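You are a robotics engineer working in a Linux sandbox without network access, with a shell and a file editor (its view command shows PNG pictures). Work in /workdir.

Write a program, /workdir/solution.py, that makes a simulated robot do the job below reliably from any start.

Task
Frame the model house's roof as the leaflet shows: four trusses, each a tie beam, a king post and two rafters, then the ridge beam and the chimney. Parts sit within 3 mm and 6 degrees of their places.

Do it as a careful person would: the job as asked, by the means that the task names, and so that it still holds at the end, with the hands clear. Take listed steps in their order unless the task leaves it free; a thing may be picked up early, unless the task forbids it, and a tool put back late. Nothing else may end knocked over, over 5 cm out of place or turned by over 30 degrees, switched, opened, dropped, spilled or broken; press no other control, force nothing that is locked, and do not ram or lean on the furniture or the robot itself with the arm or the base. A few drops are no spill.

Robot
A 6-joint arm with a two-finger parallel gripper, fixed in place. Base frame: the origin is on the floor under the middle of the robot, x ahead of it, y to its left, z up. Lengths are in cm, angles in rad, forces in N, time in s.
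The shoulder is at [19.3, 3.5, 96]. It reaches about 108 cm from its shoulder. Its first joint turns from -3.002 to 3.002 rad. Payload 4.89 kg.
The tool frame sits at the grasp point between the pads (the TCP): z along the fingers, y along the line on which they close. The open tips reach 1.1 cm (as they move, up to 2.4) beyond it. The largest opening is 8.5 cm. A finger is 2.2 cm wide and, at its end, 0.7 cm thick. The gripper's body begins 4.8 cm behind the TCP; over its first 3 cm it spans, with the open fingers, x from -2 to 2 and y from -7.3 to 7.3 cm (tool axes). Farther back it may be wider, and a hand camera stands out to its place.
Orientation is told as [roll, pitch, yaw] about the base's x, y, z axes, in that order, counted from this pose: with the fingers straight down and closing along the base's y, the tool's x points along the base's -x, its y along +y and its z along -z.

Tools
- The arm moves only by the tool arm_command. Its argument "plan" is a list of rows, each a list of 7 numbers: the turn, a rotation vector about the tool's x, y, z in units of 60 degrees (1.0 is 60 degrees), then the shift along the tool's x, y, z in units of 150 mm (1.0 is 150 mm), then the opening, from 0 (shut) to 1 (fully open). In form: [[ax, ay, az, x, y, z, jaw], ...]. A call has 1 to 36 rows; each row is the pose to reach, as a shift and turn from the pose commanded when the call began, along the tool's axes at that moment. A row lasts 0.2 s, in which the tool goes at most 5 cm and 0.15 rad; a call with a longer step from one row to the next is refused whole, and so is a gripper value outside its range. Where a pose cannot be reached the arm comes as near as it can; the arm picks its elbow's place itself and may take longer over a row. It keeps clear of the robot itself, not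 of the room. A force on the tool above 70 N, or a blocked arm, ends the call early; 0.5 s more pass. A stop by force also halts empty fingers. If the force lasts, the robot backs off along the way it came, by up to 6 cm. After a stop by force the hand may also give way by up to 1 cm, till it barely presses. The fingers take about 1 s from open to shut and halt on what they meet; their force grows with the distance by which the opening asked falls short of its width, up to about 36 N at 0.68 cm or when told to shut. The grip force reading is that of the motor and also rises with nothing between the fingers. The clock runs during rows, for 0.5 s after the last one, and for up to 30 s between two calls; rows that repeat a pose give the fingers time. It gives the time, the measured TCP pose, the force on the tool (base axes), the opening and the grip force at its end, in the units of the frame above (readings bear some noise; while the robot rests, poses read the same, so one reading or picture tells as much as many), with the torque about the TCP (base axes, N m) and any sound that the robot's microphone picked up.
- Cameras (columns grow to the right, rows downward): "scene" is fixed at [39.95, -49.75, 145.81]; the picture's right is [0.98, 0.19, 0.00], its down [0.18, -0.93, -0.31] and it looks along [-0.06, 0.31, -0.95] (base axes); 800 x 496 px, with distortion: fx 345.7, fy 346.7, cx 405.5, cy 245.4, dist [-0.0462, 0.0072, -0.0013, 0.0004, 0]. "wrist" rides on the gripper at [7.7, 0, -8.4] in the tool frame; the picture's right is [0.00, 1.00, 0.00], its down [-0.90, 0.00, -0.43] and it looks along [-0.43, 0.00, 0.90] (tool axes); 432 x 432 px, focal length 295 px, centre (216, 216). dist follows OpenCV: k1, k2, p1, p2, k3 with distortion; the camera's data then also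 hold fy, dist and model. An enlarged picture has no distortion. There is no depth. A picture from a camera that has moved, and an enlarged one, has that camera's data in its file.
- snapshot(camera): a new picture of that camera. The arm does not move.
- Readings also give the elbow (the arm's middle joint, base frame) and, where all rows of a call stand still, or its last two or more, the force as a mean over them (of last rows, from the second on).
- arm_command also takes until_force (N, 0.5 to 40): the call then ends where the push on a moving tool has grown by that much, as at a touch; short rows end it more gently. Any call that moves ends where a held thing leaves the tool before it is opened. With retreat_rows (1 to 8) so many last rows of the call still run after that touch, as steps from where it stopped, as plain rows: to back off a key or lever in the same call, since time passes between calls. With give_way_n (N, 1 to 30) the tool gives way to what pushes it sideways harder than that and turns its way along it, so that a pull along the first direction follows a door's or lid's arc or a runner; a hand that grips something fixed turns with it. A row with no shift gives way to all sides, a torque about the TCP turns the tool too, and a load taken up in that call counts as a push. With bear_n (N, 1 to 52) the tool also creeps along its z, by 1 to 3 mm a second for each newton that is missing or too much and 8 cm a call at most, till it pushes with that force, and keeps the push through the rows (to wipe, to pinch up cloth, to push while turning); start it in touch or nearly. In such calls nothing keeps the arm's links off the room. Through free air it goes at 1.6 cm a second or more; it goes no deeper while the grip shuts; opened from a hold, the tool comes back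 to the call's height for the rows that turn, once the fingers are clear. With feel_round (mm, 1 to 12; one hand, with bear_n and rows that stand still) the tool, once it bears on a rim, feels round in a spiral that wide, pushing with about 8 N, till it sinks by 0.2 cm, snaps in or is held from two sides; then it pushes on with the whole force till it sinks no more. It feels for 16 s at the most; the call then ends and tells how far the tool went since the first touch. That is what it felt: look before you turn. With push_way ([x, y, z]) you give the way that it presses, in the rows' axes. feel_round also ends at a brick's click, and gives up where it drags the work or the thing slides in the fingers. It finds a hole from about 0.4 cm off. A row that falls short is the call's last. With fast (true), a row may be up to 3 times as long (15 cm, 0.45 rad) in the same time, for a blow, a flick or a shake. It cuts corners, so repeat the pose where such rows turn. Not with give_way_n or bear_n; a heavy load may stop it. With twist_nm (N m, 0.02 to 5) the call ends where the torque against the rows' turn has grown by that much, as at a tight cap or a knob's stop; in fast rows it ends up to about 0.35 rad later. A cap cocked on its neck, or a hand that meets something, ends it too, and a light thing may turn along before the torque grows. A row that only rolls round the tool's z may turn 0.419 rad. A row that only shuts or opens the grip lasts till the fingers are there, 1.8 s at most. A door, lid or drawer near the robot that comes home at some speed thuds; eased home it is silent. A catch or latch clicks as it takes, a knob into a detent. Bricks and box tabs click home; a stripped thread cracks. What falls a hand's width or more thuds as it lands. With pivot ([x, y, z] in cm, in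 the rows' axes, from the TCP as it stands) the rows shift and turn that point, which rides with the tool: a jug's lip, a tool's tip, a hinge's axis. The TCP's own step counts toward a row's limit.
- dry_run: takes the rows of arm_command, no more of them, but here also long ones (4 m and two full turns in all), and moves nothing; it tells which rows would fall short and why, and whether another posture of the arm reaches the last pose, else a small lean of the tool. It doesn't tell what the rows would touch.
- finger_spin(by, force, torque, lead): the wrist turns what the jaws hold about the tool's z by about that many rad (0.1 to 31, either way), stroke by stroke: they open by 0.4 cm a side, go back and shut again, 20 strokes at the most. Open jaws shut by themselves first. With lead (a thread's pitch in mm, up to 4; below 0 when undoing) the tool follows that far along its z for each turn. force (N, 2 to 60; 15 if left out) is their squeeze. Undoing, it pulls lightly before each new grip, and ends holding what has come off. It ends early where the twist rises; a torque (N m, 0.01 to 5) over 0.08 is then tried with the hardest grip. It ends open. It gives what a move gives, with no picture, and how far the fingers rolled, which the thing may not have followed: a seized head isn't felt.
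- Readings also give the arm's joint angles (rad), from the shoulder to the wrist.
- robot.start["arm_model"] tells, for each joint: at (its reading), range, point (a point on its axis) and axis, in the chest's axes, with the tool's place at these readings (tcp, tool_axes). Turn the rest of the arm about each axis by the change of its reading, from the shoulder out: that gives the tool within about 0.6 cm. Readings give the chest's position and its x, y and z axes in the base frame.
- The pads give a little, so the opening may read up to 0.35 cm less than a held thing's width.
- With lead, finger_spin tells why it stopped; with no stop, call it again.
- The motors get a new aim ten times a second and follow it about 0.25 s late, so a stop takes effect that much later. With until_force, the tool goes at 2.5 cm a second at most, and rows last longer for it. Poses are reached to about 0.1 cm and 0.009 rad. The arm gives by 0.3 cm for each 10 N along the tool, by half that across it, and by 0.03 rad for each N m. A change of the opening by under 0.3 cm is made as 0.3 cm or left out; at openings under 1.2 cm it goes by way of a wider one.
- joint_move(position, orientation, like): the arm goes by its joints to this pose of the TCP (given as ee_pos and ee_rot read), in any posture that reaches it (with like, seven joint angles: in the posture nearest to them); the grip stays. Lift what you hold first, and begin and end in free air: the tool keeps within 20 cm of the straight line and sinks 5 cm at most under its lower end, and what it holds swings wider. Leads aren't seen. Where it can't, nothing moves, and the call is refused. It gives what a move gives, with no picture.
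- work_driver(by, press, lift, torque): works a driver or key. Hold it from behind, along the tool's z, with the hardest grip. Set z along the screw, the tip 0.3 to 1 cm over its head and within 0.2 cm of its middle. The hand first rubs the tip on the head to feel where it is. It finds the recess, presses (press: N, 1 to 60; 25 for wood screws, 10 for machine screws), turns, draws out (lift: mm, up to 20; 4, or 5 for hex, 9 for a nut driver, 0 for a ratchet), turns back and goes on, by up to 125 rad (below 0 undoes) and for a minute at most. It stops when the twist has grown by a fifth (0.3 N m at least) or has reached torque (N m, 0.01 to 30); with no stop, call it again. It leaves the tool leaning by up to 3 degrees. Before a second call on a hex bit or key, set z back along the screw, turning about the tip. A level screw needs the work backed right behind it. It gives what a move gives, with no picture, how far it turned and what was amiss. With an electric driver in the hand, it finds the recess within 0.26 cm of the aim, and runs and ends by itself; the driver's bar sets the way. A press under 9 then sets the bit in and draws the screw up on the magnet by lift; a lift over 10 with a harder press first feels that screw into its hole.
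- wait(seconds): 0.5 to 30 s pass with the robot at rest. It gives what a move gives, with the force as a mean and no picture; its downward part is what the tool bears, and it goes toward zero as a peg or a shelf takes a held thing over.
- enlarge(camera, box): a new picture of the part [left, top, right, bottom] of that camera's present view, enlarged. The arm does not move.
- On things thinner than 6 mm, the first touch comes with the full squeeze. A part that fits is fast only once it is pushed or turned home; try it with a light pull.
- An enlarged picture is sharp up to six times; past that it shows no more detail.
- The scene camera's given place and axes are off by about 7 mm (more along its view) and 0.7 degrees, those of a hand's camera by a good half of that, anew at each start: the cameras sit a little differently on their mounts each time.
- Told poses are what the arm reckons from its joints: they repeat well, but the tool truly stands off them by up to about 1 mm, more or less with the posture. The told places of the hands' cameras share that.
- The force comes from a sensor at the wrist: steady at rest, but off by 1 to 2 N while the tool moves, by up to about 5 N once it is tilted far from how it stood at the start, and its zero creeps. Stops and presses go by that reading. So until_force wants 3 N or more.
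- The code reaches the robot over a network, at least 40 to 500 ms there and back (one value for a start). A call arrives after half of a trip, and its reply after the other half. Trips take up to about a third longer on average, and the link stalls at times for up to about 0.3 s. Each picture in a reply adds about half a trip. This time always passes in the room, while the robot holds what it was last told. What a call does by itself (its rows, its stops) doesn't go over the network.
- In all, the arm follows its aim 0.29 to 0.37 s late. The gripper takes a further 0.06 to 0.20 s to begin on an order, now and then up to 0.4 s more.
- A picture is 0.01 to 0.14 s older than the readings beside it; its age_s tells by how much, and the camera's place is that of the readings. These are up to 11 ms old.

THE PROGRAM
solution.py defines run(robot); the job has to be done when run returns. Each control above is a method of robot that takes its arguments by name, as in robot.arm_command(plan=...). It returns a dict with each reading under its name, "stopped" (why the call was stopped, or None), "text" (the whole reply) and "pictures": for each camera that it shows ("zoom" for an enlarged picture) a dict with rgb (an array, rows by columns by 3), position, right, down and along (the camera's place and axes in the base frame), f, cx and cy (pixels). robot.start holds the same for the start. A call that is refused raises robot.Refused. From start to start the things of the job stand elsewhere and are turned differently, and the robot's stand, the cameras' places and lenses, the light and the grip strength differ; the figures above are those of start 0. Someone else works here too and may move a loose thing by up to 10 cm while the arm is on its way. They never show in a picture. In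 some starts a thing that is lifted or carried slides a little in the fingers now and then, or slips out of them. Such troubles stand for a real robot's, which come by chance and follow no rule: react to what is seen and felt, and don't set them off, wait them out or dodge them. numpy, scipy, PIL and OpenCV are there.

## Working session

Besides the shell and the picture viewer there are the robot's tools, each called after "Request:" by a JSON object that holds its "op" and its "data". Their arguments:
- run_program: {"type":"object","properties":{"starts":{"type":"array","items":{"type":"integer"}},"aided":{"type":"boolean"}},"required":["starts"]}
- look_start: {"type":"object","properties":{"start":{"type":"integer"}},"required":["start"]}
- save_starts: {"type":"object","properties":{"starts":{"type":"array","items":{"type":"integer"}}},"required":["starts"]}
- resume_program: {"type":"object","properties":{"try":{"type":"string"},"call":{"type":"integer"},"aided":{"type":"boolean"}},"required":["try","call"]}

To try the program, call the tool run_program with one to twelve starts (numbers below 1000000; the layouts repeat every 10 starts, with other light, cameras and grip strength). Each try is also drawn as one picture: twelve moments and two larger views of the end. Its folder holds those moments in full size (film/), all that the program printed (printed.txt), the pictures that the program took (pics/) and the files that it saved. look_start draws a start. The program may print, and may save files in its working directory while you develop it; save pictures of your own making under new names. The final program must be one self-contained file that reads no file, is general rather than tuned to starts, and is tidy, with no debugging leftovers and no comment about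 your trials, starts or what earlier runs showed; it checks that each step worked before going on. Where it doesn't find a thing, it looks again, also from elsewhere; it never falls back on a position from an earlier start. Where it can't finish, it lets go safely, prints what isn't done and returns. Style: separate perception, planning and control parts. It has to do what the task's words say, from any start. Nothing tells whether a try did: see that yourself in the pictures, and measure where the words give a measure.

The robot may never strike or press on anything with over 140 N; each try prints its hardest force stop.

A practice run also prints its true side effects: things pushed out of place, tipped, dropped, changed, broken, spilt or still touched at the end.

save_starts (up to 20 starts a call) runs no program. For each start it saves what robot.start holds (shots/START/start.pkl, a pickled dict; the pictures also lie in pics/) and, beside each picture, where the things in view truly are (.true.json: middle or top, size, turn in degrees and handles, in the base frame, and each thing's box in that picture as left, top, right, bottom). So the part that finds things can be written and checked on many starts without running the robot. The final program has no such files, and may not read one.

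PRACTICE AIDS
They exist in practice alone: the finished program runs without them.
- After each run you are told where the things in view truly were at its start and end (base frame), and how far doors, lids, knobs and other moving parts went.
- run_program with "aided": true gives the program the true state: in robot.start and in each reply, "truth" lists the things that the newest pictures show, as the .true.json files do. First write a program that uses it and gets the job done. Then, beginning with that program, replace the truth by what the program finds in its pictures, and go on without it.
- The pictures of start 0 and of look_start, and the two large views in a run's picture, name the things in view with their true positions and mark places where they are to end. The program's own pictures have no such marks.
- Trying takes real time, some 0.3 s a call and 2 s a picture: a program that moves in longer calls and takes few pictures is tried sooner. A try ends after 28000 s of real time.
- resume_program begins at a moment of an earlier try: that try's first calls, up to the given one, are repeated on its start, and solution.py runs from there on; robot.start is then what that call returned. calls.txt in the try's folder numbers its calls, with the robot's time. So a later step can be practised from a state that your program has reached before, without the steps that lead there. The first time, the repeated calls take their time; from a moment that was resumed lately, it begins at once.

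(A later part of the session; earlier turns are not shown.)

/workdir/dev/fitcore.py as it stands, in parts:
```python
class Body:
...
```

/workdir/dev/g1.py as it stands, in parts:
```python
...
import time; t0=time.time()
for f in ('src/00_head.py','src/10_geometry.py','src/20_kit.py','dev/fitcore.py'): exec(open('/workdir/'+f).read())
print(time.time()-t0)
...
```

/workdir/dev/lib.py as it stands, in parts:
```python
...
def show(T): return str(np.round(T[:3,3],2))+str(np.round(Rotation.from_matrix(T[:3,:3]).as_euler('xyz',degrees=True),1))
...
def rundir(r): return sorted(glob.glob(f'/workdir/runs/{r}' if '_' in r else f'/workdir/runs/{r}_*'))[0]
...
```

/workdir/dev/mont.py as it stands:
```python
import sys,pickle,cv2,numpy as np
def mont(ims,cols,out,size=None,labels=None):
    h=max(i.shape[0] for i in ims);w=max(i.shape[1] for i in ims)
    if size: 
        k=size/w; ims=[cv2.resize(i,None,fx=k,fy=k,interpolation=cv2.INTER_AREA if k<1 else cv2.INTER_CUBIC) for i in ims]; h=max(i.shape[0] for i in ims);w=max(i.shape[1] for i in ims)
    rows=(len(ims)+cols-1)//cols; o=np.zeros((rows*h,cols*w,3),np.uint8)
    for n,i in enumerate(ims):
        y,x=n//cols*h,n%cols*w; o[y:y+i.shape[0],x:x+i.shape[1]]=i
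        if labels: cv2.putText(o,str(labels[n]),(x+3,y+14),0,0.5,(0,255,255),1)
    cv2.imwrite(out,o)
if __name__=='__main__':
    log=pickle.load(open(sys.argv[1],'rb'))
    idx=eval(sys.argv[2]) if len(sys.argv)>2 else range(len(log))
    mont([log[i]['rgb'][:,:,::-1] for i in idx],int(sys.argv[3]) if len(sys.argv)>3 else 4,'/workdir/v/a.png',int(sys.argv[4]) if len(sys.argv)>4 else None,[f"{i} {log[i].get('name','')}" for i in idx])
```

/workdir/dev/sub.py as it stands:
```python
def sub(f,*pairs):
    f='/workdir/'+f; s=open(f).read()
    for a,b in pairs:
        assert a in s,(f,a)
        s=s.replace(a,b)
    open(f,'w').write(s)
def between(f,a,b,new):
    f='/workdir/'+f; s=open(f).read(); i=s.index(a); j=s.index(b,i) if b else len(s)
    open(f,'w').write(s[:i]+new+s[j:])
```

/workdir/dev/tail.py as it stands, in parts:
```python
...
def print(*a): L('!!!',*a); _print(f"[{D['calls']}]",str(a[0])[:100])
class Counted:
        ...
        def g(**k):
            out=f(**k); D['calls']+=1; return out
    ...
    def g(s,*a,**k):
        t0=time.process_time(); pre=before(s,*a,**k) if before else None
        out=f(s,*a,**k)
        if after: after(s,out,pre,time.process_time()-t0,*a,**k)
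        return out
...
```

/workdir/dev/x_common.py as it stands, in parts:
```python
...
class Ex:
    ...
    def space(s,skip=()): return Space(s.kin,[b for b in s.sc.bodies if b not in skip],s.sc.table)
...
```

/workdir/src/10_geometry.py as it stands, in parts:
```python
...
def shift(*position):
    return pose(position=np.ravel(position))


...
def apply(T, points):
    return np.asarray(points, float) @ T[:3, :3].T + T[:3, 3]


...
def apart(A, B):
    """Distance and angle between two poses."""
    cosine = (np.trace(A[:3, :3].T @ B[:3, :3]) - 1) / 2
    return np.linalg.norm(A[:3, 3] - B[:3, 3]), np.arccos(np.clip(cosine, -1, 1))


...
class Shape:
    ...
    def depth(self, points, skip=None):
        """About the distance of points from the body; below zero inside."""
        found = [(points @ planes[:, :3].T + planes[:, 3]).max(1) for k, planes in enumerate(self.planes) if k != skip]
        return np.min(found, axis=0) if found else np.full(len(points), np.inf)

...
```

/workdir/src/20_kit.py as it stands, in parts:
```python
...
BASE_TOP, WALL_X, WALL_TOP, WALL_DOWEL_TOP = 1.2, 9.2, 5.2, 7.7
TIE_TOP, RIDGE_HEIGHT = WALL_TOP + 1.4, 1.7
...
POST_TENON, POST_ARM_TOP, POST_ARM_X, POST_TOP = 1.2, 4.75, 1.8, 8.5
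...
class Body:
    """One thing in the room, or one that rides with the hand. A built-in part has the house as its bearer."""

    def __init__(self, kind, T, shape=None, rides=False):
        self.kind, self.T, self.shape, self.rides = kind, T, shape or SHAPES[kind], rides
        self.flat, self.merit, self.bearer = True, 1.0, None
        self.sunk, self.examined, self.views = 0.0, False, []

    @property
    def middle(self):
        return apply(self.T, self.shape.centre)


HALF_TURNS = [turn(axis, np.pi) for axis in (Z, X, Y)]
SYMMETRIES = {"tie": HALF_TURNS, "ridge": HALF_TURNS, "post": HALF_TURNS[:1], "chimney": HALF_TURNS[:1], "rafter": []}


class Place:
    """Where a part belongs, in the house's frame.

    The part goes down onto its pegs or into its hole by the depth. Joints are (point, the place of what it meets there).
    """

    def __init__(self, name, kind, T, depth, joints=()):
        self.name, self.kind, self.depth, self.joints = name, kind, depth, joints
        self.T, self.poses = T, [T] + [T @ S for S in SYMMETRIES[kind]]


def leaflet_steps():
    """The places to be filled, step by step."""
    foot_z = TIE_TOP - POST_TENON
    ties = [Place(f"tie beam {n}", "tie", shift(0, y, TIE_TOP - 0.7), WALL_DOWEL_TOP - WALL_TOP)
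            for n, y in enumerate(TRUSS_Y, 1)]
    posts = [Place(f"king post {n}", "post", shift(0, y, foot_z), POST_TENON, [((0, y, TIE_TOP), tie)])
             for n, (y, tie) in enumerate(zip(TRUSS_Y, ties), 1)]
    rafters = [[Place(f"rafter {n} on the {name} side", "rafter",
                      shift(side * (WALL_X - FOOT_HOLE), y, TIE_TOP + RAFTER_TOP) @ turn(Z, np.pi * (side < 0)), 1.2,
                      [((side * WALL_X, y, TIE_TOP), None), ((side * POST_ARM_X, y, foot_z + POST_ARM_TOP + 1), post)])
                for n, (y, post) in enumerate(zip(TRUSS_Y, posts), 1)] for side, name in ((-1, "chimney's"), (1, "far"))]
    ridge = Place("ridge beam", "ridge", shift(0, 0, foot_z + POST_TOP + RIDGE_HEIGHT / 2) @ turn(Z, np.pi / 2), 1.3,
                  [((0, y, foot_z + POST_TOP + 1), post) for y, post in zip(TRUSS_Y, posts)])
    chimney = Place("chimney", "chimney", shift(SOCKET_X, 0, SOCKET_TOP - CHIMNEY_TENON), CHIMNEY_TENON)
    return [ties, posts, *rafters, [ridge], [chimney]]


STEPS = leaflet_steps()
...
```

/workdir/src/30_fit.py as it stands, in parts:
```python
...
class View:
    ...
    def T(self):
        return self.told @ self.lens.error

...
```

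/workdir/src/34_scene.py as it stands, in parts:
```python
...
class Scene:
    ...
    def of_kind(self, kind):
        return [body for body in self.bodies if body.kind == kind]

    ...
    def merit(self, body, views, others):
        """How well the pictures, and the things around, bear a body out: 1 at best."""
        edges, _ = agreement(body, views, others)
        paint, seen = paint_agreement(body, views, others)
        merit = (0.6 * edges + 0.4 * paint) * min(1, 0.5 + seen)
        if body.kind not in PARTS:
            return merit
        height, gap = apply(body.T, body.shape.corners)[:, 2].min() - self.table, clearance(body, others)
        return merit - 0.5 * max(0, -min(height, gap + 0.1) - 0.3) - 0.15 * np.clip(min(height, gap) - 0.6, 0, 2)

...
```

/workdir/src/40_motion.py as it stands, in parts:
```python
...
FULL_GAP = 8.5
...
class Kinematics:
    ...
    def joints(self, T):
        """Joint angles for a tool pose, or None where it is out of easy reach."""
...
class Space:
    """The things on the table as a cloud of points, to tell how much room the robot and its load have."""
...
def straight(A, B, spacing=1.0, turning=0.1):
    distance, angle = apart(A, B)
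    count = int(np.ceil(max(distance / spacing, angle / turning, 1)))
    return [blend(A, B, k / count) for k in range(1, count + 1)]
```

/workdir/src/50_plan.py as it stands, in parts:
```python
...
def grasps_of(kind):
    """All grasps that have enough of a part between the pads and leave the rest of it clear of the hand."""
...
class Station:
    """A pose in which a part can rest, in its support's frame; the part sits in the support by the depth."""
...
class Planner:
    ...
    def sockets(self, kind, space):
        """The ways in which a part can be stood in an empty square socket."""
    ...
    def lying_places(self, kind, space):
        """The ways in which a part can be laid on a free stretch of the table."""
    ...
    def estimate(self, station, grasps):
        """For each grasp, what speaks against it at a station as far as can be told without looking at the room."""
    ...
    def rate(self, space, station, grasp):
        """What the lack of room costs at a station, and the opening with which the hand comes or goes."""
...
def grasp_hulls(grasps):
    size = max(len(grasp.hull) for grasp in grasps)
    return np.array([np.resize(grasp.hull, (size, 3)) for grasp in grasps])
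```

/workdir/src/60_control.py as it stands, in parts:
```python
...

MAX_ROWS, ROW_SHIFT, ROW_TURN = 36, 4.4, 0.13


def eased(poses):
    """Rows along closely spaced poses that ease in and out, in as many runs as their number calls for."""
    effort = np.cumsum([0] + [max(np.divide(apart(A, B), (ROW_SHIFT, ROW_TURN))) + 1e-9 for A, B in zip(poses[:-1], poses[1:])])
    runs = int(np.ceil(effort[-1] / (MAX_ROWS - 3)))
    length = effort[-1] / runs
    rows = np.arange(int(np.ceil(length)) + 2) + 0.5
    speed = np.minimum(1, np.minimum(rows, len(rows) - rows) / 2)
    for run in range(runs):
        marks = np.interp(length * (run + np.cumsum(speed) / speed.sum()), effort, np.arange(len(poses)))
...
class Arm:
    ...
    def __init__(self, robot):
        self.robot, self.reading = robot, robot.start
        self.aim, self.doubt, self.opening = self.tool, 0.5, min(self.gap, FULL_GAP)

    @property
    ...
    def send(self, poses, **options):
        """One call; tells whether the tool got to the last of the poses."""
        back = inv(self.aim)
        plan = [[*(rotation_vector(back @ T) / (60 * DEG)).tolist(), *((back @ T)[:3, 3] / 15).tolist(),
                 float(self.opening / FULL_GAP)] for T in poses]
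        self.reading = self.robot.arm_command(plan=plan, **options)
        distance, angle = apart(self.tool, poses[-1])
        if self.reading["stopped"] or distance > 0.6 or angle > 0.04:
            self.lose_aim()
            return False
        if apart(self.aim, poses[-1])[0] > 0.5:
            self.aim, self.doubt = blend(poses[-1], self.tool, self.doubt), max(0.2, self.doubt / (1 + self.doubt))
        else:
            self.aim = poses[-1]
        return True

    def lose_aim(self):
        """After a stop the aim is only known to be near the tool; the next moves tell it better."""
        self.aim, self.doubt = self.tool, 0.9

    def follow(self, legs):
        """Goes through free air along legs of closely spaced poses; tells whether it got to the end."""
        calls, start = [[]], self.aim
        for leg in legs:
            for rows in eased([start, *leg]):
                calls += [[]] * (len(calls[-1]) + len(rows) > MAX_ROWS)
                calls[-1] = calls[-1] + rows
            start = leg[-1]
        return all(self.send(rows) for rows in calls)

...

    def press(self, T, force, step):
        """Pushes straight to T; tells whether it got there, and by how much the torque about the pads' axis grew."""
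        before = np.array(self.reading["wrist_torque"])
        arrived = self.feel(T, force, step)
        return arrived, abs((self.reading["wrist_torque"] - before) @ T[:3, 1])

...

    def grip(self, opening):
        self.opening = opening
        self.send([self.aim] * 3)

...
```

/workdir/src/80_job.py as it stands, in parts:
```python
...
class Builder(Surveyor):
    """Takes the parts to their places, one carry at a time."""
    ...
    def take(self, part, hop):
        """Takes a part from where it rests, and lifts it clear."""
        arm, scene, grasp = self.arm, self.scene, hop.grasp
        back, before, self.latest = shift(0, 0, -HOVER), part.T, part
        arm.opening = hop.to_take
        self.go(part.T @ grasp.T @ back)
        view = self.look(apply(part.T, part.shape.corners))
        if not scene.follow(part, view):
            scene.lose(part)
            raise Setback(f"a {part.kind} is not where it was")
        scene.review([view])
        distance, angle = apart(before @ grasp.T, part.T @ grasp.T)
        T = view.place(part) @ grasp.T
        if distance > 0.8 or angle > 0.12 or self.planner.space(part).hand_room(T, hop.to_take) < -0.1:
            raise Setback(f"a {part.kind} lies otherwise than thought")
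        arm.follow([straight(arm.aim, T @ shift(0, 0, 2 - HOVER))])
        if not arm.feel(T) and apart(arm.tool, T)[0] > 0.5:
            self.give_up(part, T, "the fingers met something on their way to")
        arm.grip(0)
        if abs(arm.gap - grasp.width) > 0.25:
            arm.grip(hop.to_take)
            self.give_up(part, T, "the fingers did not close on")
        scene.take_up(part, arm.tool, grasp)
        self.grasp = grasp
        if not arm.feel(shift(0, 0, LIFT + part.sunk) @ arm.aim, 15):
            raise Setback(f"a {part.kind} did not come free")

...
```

View /workdir/v/a.png

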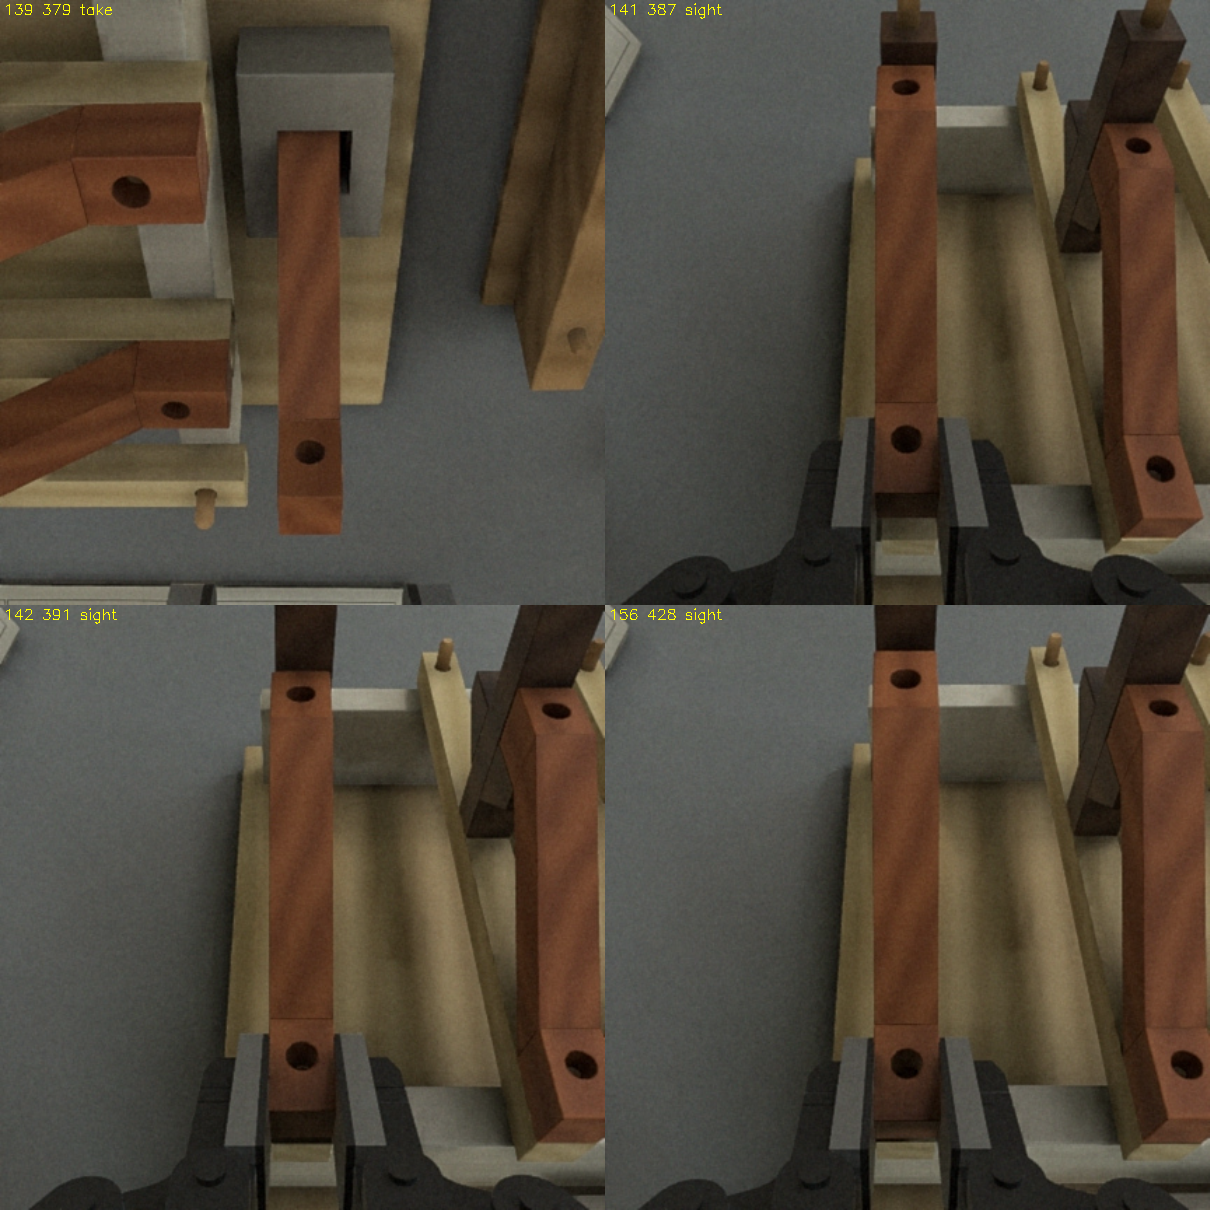

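```bash
cd /workdir; export OMP_NUM_THREADS=1 OPENBLAS_NUM_THREADS=1; cat >> dev/lib.py <<'E'
def ckload(r,n=None):
    fs=sorted(glob.glob(rundir(r)+'/ck*.pkl'),key=lambda f:int(f.split('ck')[-1][:-4]))
    f=[f for f in fs if n is None or int(f.split('ck')[-1][:-4])<=n][-1]
    d=pickle.load(open(f,'rb'))
    class R: start=d['start']
    s=Builder(R); sc=s.scene; names=[p for st in STEPS for p in st]
    for e in d['B']:
        b=Body(e['kind'],e['T']); vars(b).update({k:v for k,v in e.items() if k not in('built','lost','latest')}); (sc.lost if e['lost'] else sc.bodies).append(b)
        if b.kind=='house': sc.house=b
        if e['built'] is not None: sc.built[names[e['built']]]=b; b.bearer=sc.house
    s.lens.error,s.lens.table_colour,sc.table,sc.bounds,sc.ground=d['error'],d['colour'],d['table'],d['bounds'],ConvexHull(d['ground'])
    s.arm.aim,s.arm.opening,s.arm.reading=d['aim'],d['opening'],d['reading']
    return s
def desc(T): return f"lean {np.degrees(np.arccos(np.clip(-T[2,2],-1,1))):.0f} camz {T[2,0]:.2f}"
def plan_view(sc,path='/workdir/v/a.png',k=9,extra=()):
    P=np.vstack([apply(b.T,b.shape.corners) for b in sc.bodies]); lo,hi=P.min(0)-4,P.max(0)+4
    im=np.full((int((hi[0]-lo[0])*k),int((hi[1]-lo[1])*k),3),255,np.uint8)
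    px=lambda p:np.round(np.c_[(hi[1]-p[:,1])*k,(hi[0]-p[:,0])*k]).astype(np.int32)
    for b in list(sc.bodies)+list(extra):
        col={'rafter':(0,0,200),'post':(0,0,0),'tie':(0,160,160),'hand':(255,0,0)}.get(b.kind,(120,120,120))
        for h in b.shape.hulls: cv2.polylines(im,[cv2.convexHull(px(apply(b.T,h)))],True,col,1)
    if path: cv2.imwrite(path,im)
    return im
E
cat > dev/e1.py <<'E'
exec(open('/workdir/dev/lib.py').read())
ims=[]
for r in ('019_start13','019_start24'):
    s=ckload(r); sc=s.scene; pl=s.planner
    b=[b for b in sc.of_kind('rafter') if not b.bearer][0]
    print(show(b.T),b.flat,b.merit,apply(b.T,b.shape.corners)[:,2].min()-sc.table, sc.table, np.linalg.norm(b.middle[:2]-s.kinematics.base[:2]))
    G=grasps_of('rafter'); A={"T": np.array([g.T for g in G]), "hull": grasp_hulls(G)}
    st=Station(b.T); e=pl.estimate(st,A); sp=pl.space(b)
    ok=[(round(pl.rate(sp,st,G[i])[0],1),G[i].width,desc(b.T@G[i].T)) for i in np.flatnonzero(np.isfinite(e))]
    print(len(ok),[o for o in ok if np.isfinite(o[0])][:12]); print('lying',len(list(pl.lying_places('rafter',sp))), 'sockets',len(list(pl.sockets('rafter',sp))))
    ims.append(plan_view(sc,None,7))
h=max(i.shape[1] for i in ims); cv2.imwrite('v/a.png',np.vstack([np.pad(i,((0,0),(0,h-i.shape[1]),(0,0))) for i in ims]))
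E
python3 dev/e1.py; dev/lg 019_start24 385 452 170 | grep -v sight | head -50
```

```text
[57.63 67.43 74.62][ 90.    0.  106.3] True 0.9025204859491676 0.0004292381789383626 73.92444344565983 84.9222044030984
90 []
lying 96 sockets 14
[43.75 82.07 74.95][  89.9   -1.  -167.9] False 0.8361051872235071 0.22477976878855088 73.94771019163245 90.32673597606451
134 []
lying 96 sockets 14
[385] PUT house
[390] press True twist 0.06 dF [-1.4 1.3 -0.2] short [-0.02 -0.03 -0.04]
[391] press True twist 0.12 dF [0.6 -1.4 3.7] short [0.03 -0.01 0.18]
[393] grip 2.95 gap 2.92 0.0 F [2.9, -2.9, -4.7]
[395] follow pic 135 rafter True 0.98 False [46.73 57.34 79.75][-176.7 86.9 -42.1] moved [0.1 -0.07 0.15][0.8 3.1 0.3]
[395] route rafter [46.7 57.3 79.7] 6.3 [(1.4, 3.0, 'house', 'lean 15 camz -0.26')] 3.1s
[395] TAKE rafter [46.73 57.34 79.75][-176.7 86.9 -42.1] tip [-1.6 0. 1.3] lean 78 camz 0.98
[398] follow pic 136 rafter True 0.83 False [46.63 57.31 79.76][175.5 87.1 -49.2] moved [-0.01 0.08 0.04][-0.7 -0.2 0.4]
[398] !!! Trying again: a rafter lies otherwise than thought.
[398] route rafter [46.6 57.3 79.8] 7.1 [(1.4, 3.0, 'house', 'lean 30 camz 0.50')] 3.7s
[398] TAKE rafter [46.63 57.31 79.76][175.5 87.1 -49.2] tip [-1.9 0. 1.6] lean 63 camz -0.89
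[400] follow pic 137 rafter True 0.91 False [46.66 57.27 79.86][-175.2 89.2 -40.4] moved [-0.09 0.01 -0.05][0.5 -2.1 -0.3]
[403] grip 0 gap 1.4 37.3 F [1.7, -2.2, -2.6]
[404] PUT rafter 2 on the far side
[410] press True twist 0.04 dF [0.3 0. 0.] short [-0.01 0.01 0.06]
[411] press True twist 0.02 dF [-0.2 -1. 6.4] short [0.01 0.01 0.3]
[413] grip 2.2 gap 2.2 0.1 F [0.9, -0.9, -1.9]
[415] follow pic 141 rafter True 0.98 False [58.56 41.17 83.08][-0.1 -0.3 -44.9] moved [-0.01 -0.02 -0.08][-0.3 -0.4 0.1]
[415] ENTER rafter 2 on the far side True [-0.01 -0. -0.01][-0.1 -0.4 0.2]
[415] route rafter [43.8 82.1 75.] inf [] 0.1s
[415] route rafter [62.2 69. 74.7] 13.3 [(1.35, 2.95, 'house', 'lean 65 camz 0.73'), (1.4, 3.0, 'house', 'lean 15 camz -0.26')] 2.9s
[415] TAKE rafter [62.25 69.01 74.75][90.6 0.6 -24.3] tip [-0.1 0. 0.] lean 30 camz -0.50
[417] follow pic 142 rafter True 0.97 False [62.31 69. 74.69][90.4 0.3 -24.3] moved [0.06 -0.06 -0.02][-0.2 0. 0.3]
[420] grip 0 gap 1.32 37.7 F [0.4, -0.7, -2.1]
[421] PUT house
[426] press True twist 0.04 dF [-0.1 0.8 -0.2] short [-0.04 -0.05 0.02]
[427] press False twist 0.01 dF [1.2 -0.1 0.7] short [-0.04 -0.04 0.19]
[429] grip 2.95 gap 2.92 0.1 F [3.0, -2.4, -3.8]
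[431] follow pic 146 rafter True 0.97 False [46.64 57.26 79.75][176.7 86.9 -48.9] moved [0.1 -0.03 0.18][0.4 3.1 0.3]
[431] route rafter [46.6 57.3 79.7] 6.1 [(1.4, 3.0, 'house', 'lean 15 camz -0.26')] 2.4s
[431] TAKE rafter [46.64 57.26 79.75][176.7 86.9 -48.9] tip [-1.4 0. 0.7] lean 78 camz 0.98
[434] follow pic 147 rafter True 0.86 False [46.53 57.28 79.77][174.2 87.3 -50.2] moved [-0.03 0.06 0.09][-1.2 -0.4 0.]
[434] !!! Trying again: a rafter lies otherwise than thought.
[434] route rafter [46.5 57.3 79.8] 7.1 [(1.4, 3.0, 'house', 'lean 30 camz 0.50')] 3.7s
[434] TAKE rafter [46.53 57.28 79.77][174.2 87.3 -50.2] tip [-1.9 0. 1.6] lean 63 camz -0.89
[436] follow pic 148 rafter True 0.91 False [46.47 57.32 79.87][173.5 87.5 -50.9] moved [-0.09 0.01 0.07][0.1 -0.2 0.]
[439] grip 0 gap 1.4 37.3 F [2.4, -2.9, -2.2]
[440] PUT rafter 3 on the far side
[447] press True twist 0.14 dF [0.8 -0.3 0.9] short [0.01 -0.05 -0.01]
[448] press True twist 0.16 dF [0.8 -1.5 3.5] short [-0.02 -0.05 0.22]
[450] grip 2.2 gap 2.2 0.2 F [0.4, -1.0, -1.6]
[452] follow pic 152 rafter True 0.97 False [62.72 45.37 83.05][0. -0.4 -45.2] moved [-0.01 -0.01 -0.09][0.1 -0.6 -0.2]
[452] ENTER rafter 3 on the far side True [-0.02 -0.1 -0.04][0.1 -0.5 -0.1]
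[452] route rafter [43.8 82.1 75.] inf [] 0.1s
[452] route rafter [43.8 82.1 75.] inf [] 0.3s
[452] !!! Trying again: no rafter can be reached.
[452] route rafter [43.8 82.1 75.] inf [] 0.1s
[452] route rafter [43.8 82.1 75.] inf [] 0.2s
[452] !!! Trying again: no rafter can be reached.
[452] route rafter [43.8 82.1 75.] inf [] 0.1s
```

View /workdir/v/a.png

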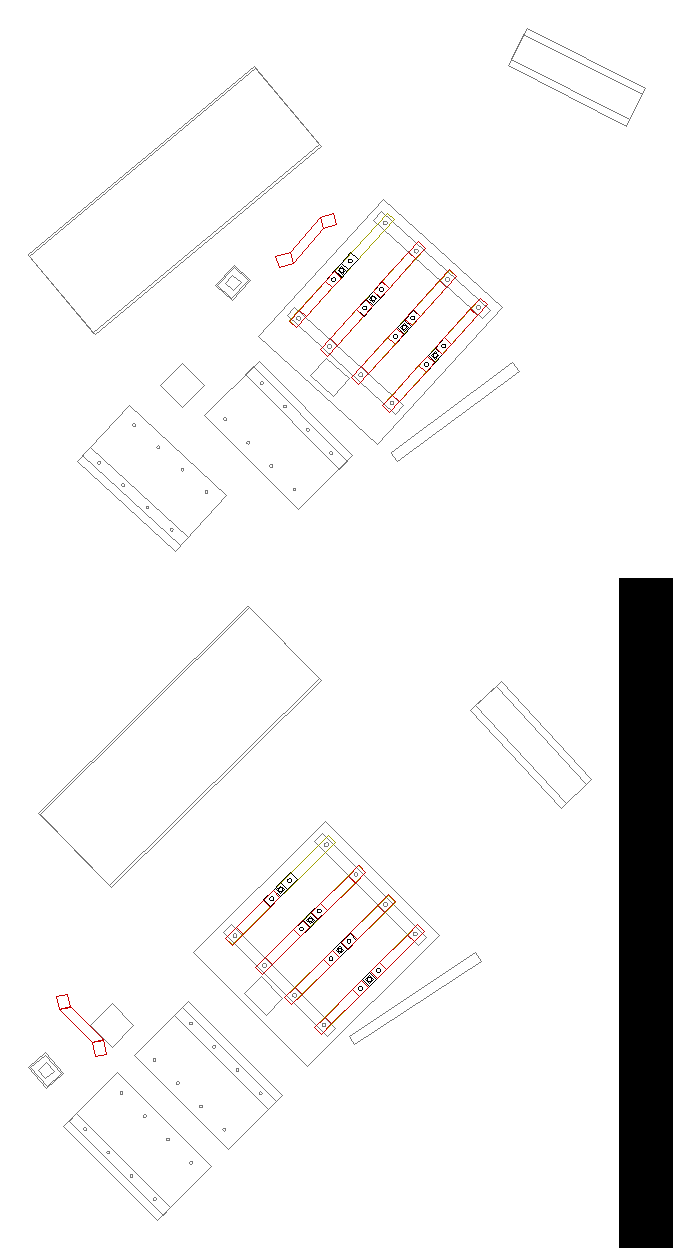

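```bash
cd /workdir; export OMP_NUM_THREADS=1 OPENBLAS_NUM_THREADS=1; cat > dev/e1.py <<'E'
exec(open('/workdir/dev/lib.py').read())
from collections import Counter
for r in ('019_start13','019_start24'):
    s=ckload(r); sc=s.scene; pl=s.planner
    b=[b for b in sc.of_kind('rafter') if not b.bearer][0]
    G=grasps_of('rafter'); A={"T": np.array([g.T for g in G]), "hull": grasp_hulls(G)}
    st=Station(b.T); e=pl.estimate(st,A); C=Counter()
    sps={o.kind+str(i):Space(s.kinematics,[o],sc.table) for i,o in enumerate(sc.bodies) if o is not b and np.linalg.norm(o.middle-b.middle)<45}
    for i in np.flatnonzero(np.isfinite(e)):
        T=b.T@G[i].T
        if s.kinematics.joints(T) is None: C['reach']+=1; continue
        why=tuple(sorted({k.rstrip('0123456789') for k,sp in sps.items() if not np.isfinite(pl.rate(sp,st,G[i])[0])}))
        C[why]+=1
    print(r,C); print(s.kinematics.base, s.kinematics.upper,s.kinematics.fore,s.kinematics.hand,s.kinematics.link,s.kinematics.side)
E
python3 dev/e1.py; dev/lg 019_start13 155 200 170 | head -30; dev/lg 019_start13 336 360 170 | head; dev/lg 019_start9 610 622 200; dev/lg 019_start25 122 150 200 | head -12; sed -n '160,168p;338,343p' runs/019_start13/calls.txt | cut -c1-150;  sed -n '615,621p' runs/019_start9/calls.txt | cut -c1-150
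```

```text
019_start13 Counter({('chimney', 'post', 'rafter'): 19, ('post',): 18, ('post', 'rafter'): 12, ('post', 'tie'): 10, ('chimney', 'post', 'rafter', 'tie'): 6, ('tie',): 4, ('chimney', 'holder', 'house', 'leaflet', 'post', 'rack', 'rafter', 'ridge', 'tie'): 4, ('chimney', 'rafter'): 3, ('chimney', 'house', 'post', 'rafter', 'tie'): 2, ('chimney', 'house', 'rafter', 'tie'): 2, ('house', 'tie'): 2, ('chimney', 'rafter', 'tie'): 2, 'reach': 2, ('post', 'rafter', 'tie'): 2, ('house', 'post', 'tie'): 2})
[ 6.  0. 96.] 42.50351075388592 39.205544248634226 24.207324 10.002504 13.397447999999999
019_start24 Counter({'reach': 60, ('chimney', 'holder'): 44, ('holder',): 12, ('chimney',): 10, ('chimney', 'holder', 'house', 'leaflet', 'post', 'rack', 'rafter', 'tie'): 6, ('holder', 'rack'): 2})
[ 6.    0.01 96.  ] 42.503352604363634 39.20542617717012 24.202825999999998 9.994248 13.399398
[155] press True twist 0.05 dF [-0.8 0. 4.6] short [0. -0.03 0.19]
[156] sight pic 58 load 0.98 slid [-0.01 0.] 0.0 house 0.83 [-0.01 -0.] off [0.02 0.01 -0.03] [0.1 -0. -0.3]
[157] grip 3.0 gap 2.94 0.0 F [-0.3, 0.5, 0.2]
[159] follow pic 59 post True 0.85 False [45.25 53.39 79.28][-0.1 -0.6 -42.8] moved [0.03 -0.03 -0.04][0.1 -0.5 -0.1]
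[159] ENTER king post 2 True [0.06 -0.03 -0.06][0.1 -0.5 -0.4]
[159] route post [80. 26.7 79.4] 3.7 [(1.4, 3.0, 'house', 'lean 0 camz 0.00')] 0.2s
[159] TAKE post [79.96 26.68 74.52][-0. -0. 153.7] tip [0. 0. 6.4] lean 0 camz 0.00
[161] follow pic 60 post True 0.91 True [80.01 26.65 74.52][-0. -0. 153.3] moved [-0.06 0. 0.][-0. -0. -0.4]
[164] grip 0 gap 1.41 34.4 F [-0.4, -0.3, 0.7]
[165] PUT king post 3
[166] send 32 [] False off [13.39 -9.26 1.11] 1.069 F [-0.4, -0.3, 0.0] M [0.06, -0.06, 0.01] gap 0.0 stopped in row 20: the held thing left the tool; the command 
[166] !!! Trying again: the arm stopped on its way.
[167] grip 3.0 gap 3.01 0.0 F [-0.3, -0.1, -0.1]
[173] detect post [([60.7, 47.3, 75.0], 0.8, False)] missing 0 1.3s
[173] route post [60.7 47.3 75.] inf [] 0.1s
[173] route post [77.8 22.5 79.4] 3.5 [(1.4, 3.0, 'house', 'lean 0 camz 0.00')] 0.2s
[173] TAKE post [77.83 22.47 74.52][-0. 0. -26.4] tip [0. 0. 5.4] lean 0 camz 0.00
[175] follow pic 64 post True 0.95 True [77.88 22.43 74.52][-0. 0. -26.8] moved [0.07 -0.01 0.][0. 0. -0.4]
[178] grip 0 gap 1.41 33.7 F [-0.2, -0.3, 0.6]
[179] PUT king post 3
[181] sight pic 65 load 0.95 slid [0.01 -0.01] 0.4 house 0.86 [0.03 -0.01] off [0. 0.01 4.22] [-0.1 -0.1 -0.2]
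[183] sight pic 66 load 0.94 slid [0. -0.01] 0.3 house 0.89 [0.01 -0.02] off [0.05 -0.05 1.77] [-0. -0.4 -0.1]
[185] press True twist 0.01 dF [0.3 -0.1 0.2] short [0.04 0.01 0.04]
[186] press True twist 0.04 dF [-0.9 -0.3 3.4] short [0.02 0.03 0.17]
[187] sight pic 67 load 0.95 slid [0. -0.01] 0.2 house 0.84 [-0.04 0.03] off [0.04 0.02 -0.04] [-0.2 -0.2 -0.1]
[188] grip 3.0 gap 2.94 0.2 F [-0.1, -0.2, 0.1]
[190] follow pic 68 post True 0.90 False [49.29 57.78 79.17][0.1 1. 137.5] moved [0.01 0.04 0.01][-0.2 0.7 -0.]
[190] ENTER king post 3 True [-0.08 0.06 -0.16][-0. 1. -0.1]
[190] route post [60.7 47.3 75.] inf [] 0.1s
[190] route post [60.7 47.3 75.] 15.3 [(1.48, 3.08, None, 'lean 15 camz 0.26'), (1.48, 3.08, 'holder', 'lean 60 camz 0.87'), (1.4, 3.0, 'house', 'lean 15 camz 0.26')] 2.8
[337] follow pic 118 rafter True 0.95 True [19.47 61.82 74.62][90. 0. 133.8] moved [-0.2 -0. 0.07][-0. -0. -0.]
[340] grip 0 gap 1.6 33.6 F [0.4, 1.0, 0.2]
[341] PUT holder
[342] send 25 [] False off [-8.86 -14.71 3.17] 2.182 F [0.7, 0.9, -0.1] M [-0.12, 0.07, -0.05] gap 0.0 stopped in row 7: the held thing left the tool; the commande 
[342] !!! Trying again: the arm stopped on its way.
[343] grip 3.0 gap 3.01 0.1 F [0.6, 1.0, 0.1]
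[349] tell_apart 0.26 
[349] detect rafter [([19.8, 60.3, 74.7], 0.92, False)] missing 0 1.0s
[349] route rafter [38.6 81.7 75.] 13.9 [(1.6, 2.4, 'holder', 'lean 60 camz 0.87'), (1.4, 2.2, 'house', 'lean 30 camz -0.50')] 2.8s
[349] route rafter [57.6 67.4 74.6] inf [] 0.1s
[610] grip 2.95 gap 2.91 0.0 F [0.8, -1.3, 0.9]
[612] follow pic 215 rafter True 0.93 False [39.06 89.78 78.75][16.2 -88.1 118.4] moved [0.2 -0.06 -0.1][-0.4 1.8 -0.6]
[612] route rafter [39.1 89.8 78.8] 4.8 [(1.4, 3.0, 'house', 'lean 60 camz 0.87')] 0.2s
[612] TAKE rafter [39.06 89.78 78.75][16.2 -88.1 118.4] tip [-1.2 0. -0.6] lean 28 camz -0.47
[614] follow pic 216 rafter True 0.96 False [38.9 89.69 78.75][2.5 -88. 132.5] moved [-0. 0.18 -0.05][0.4 0.1 0.5]
[617] grip 0 gap 1.41 44.0 F [0.9, 0.1, 1.5]
[618] PUT rafter 2 on the far side
[619] send 35 [] False off [-8.7 26.22 6.74] 2.107 F [-0.2, 0.5, 0.1] M [-0.13, -0.02, -0.01] gap 0.0 stopped in row 14: the held thing left the tool; the command 
[619] !!! Trying again: the arm stopped on its way.
[620] grip 3.0 gap 3.0 0.0 F [-0.6, 0.5, 0.0]
[620] !!! Trying again: no clear way for the arm.
[620] !!! Trying again: no clear way for the arm.
[620] !!! Trying again: no clear way for the arm.
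[620] !!! Not done: rafter 2 on the far side, rafter 3 on the far side, rafter 4 on the far side, ridge beam, chimney.
[620] END cpu 129
[123] follow pic 50 tie True 0.95 False [63.03 44.94 79.84][-0. 0.1 -46.3] moved [-0.02 -0.01 0.07][-0. 0. -0.]
[123] ENTER tie beam 3 True [-0.13 0. 0.09][0. 0. 0.2]
[123] route tie [101.4 18. 74.6] 4.5 [(1.4, 3.0, 'house', 'lean 15 camz 0.26')] 0.1s
[123] TAKE tie [101.35 18.03 74.57][-0. -0. 37.3] tip [-1.6 0. -0.2] lean 15 camz 0.26
[125] tell_apart 0.11 
[125] follow pic 51 tie True 0.89 True [101.19 17.93 74.57][-0. -0. 37.3] moved [-0.19 0.02 0.][-0. 0. 0.]
[128] grip 0 gap 1.4 41.3 F [0.1, -0.7, 0.0]
[129] !!! Trying again: a tie did not come free.
[130] grip 3.0 gap 3.01 0.2 F [-0.3, -0.2, -0.5]
[136] tell_apart 0.15 
[136] detect tie [([101.2, 17.9, 74.6], 0.88, True)] missing 0 1.4s
[136] route tie [101.2 17.9 74.6] 4.5 [(1.4, 3.0, 'house', 'lean 15 camz 0.26')] 0.1s
160 323.3 s arm_command
161 323.4 s enlarge
162 324.9 s arm_command
163 327.5 s arm_command
164 329.4 s arm_command
165 332.0 s arm_command
166 336.6 s arm_command
167 338.5 s arm_command
168 342.4 s arm_command
338 685.4 s arm_command
339 687.9 s arm_command
340 689.9 s arm_command
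341 691.9 s arm_command
342 694.0 s arm_command
343 695.8 s arm_command
615 1297.0 s arm_command
616 1300.0 s arm_command
617 1302.3 s arm_command
618 1305.6 s arm_command
619 1309.5 s arm_command
620 1311.5 s arm_command
```

```bash
cd /workdir; cp -r src dev/src_019; cat > /tmp/p1.py <<'E'
exec(open('/workdir/dev/sub.py').read())
# ---- kit
sub('src/20_kit.py',
('''    The part goes down onto its pegs or into its hole by the depth. Joints are (point, the place of what it meets there).
    """

    def __init__(self, name, kind, T, depth, joints=()):
        self.name, self.kind, self.depth, self.joints = name, kind, depth, joints
''','''    The part goes down onto its pegs or into its hole by the depth; till then it keeps off its neighbours by the berth.
    Joints are (point, the place of what it meets there).
    """

    def __init__(self, name, kind, T, depth, joints=(), berth=np.zeros(3)):
        self.name, self.kind, self.depth, self.joints, self.berth = name, kind, depth, joints, berth
'''),
('''[((side * WALL_X, y, TIE_TOP), None), ((side * POST_ARM_X, y, foot_z + POST_ARM_TOP + 1), post)])
''','''[((side * WALL_X, y, TIE_TOP), None), ((side * POST_ARM_X, y, foot_z + POST_ARM_TOP + 1), post)],
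                      0.4 * side * X)
'''),
('''    @property
    def middle(self):
        return apply(self.T, self.shape.centre)
''','''    @property
    def middle(self):
        return apply(self.T, self.shape.centre)

    @property
    def corners(self):
        return apply(self.T, self.shape.corners)
'''))
# ---- control
sub('src/60_control.py',
('''MAX_ROWS, ROW_SHIFT, ROW_TURN = 36, 4.4, 0.13
''','''MAX_ROWS, ROW_SHIFT, ROW_TURN = 36, 4.4, 0.13
GUARD_FORCE = 12.0


class Setback(Exception):
    """A step did not work out. The scene holds what is known of the outcome, so the job can go on from there."""


class Slip(Setback):
    """What the fingers held has left them."""
'''),
('''        self.aim, self.doubt, self.opening = self.tool, 0.5, min(self.gap, FULL_GAP)
''','''        self.aim, self.doubt, self.opening, self.held_width = self.tool, 0.5, min(self.gap, FULL_GAP), 0.0
'''),
('''        distance, angle = apart(self.tool, poses[-1])
        if self.reading["stopped"]''','''        if self.gap < self.held_width - 0.6:
            self.lose_aim()
            raise Slip("a part slipped out of the fingers")
        distance, angle = apart(self.tool, poses[-1])
        if self.reading["stopped"]'''),
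('''    def grip(self, opening):
        self.opening = opening
''','''    def grip(self, opening):
        self.opening, self.held_width = opening, 0.0
'''))
between('src/60_control.py','    def follow(self, legs):','    def press(','''    def follow(self, legs, safe_height):
        """Goes along legs of closely spaced poses; tells whether it got to the end.

        A leg that ends below the safe height stops at a touch, unless it leads upwards.
        """
        calls, start = [], self.aim
        for leg in legs:
            guarded = leg[-1][2, 3] < min(safe_height, start[2, 3] + 0.5 * apart(start, leg[-1])[0])
            options = {"until_force": GUARD_FORCE} if guarded else {}
            for rows in eased([start, *leg]):
                if calls and calls[-1][1] == options and len(calls[-1][0]) + len(rows) <= MAX_ROWS:
                    calls[-1][0].extend(rows)
                else:
                    calls.append((rows, options))
            start = leg[-1]
        return all(self.send(rows, **options) for rows, options in calls)

    def feel(self, *targets, force=4.0, step=0.5):
        """Goes straight from target to target in short rows until something resists; tells whether it got to the last."""
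        poses = [T for A, B in zip((self.aim, *targets), targets) for T in straight(A, B, step, 0.04)]
        return all(self.send(poses[k:k + MAX_ROWS], until_force=force) for k in range(0, len(poses), MAX_ROWS))

    def rise(self, height):
        return height <= 0 or self.feel(shift(0, 0, height) @ self.aim, force=20)

    def draw_back(self, distance):
        return self.feel(self.aim @ shift(0, 0, -distance), force=8)

''')
sub('src/60_control.py',('self.feel(T, force, step)','self.feel(T, force=force, step=step)'),
('''    def grip(self, opening):''','''    def rub(self, T, force):
        """Goes straight to T while bearing down on what lies under the fingertips."""
        self.send([self.aim] * 4 + straight(self.aim, T, 0.4), bear_n=force, push_way=(-self.aim[2, :3]).tolist())
        self.lose_aim()

    def grip(self, opening):'''))
E
python3 /tmp/p1.py; grep -n "apply(body.T, body.shape.corners)\|apply(part.T, part.shape.corners)\|apply(house.T, house.shape.corners)" src/*.py | wc -l
sed -i 's/apply(body\.T, body\.shape\.corners)/body.corners/g; s/apply(part\.T, part\.shape\.corners)/part.corners/g' src/*.py; grep -n "shape.corners" src/*.py | cut -c1-170
```

```text
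7
src/20_kit.py:119:        return apply(self.T, self.shape.corners)
src/32_find.py:133:    low, high = shape.corners.min(0), shape.corners.max(0)
src/32_find.py:173:        levels = np.round([(shape.centre[2] - shape.corners[:, 2].min() + RACK_PLATE * (kind == "post")) / volume.cell]).astype(int)
src/34_scene.py:44:    weight, planes = shape.surface.mean(0), faces_of(shape.corners)[0]
src/40_motion.py:134:        room = min(3.0, apply(T, shape.corners)[:, 2].min() - self.table) if above < self.table else 3.0
src/50_plan.py:157:            T = shift(*spot, self.scene.table - apply(turned, shape.corners)[:, 2].min()) @ turned
src/70_survey.py:58:        return self.look_round(apply(house.T, house.shape.corners), count, 36, house)
src/80_job.py:73:        view = self.look(np.vstack([apply(T, load.shape.corners) for T in (self.arm.tool @ load.T, station.T)]))
src/80_job.py:91:        corners = apply(self.scene.load.T, self.scene.load.shape.corners)
```

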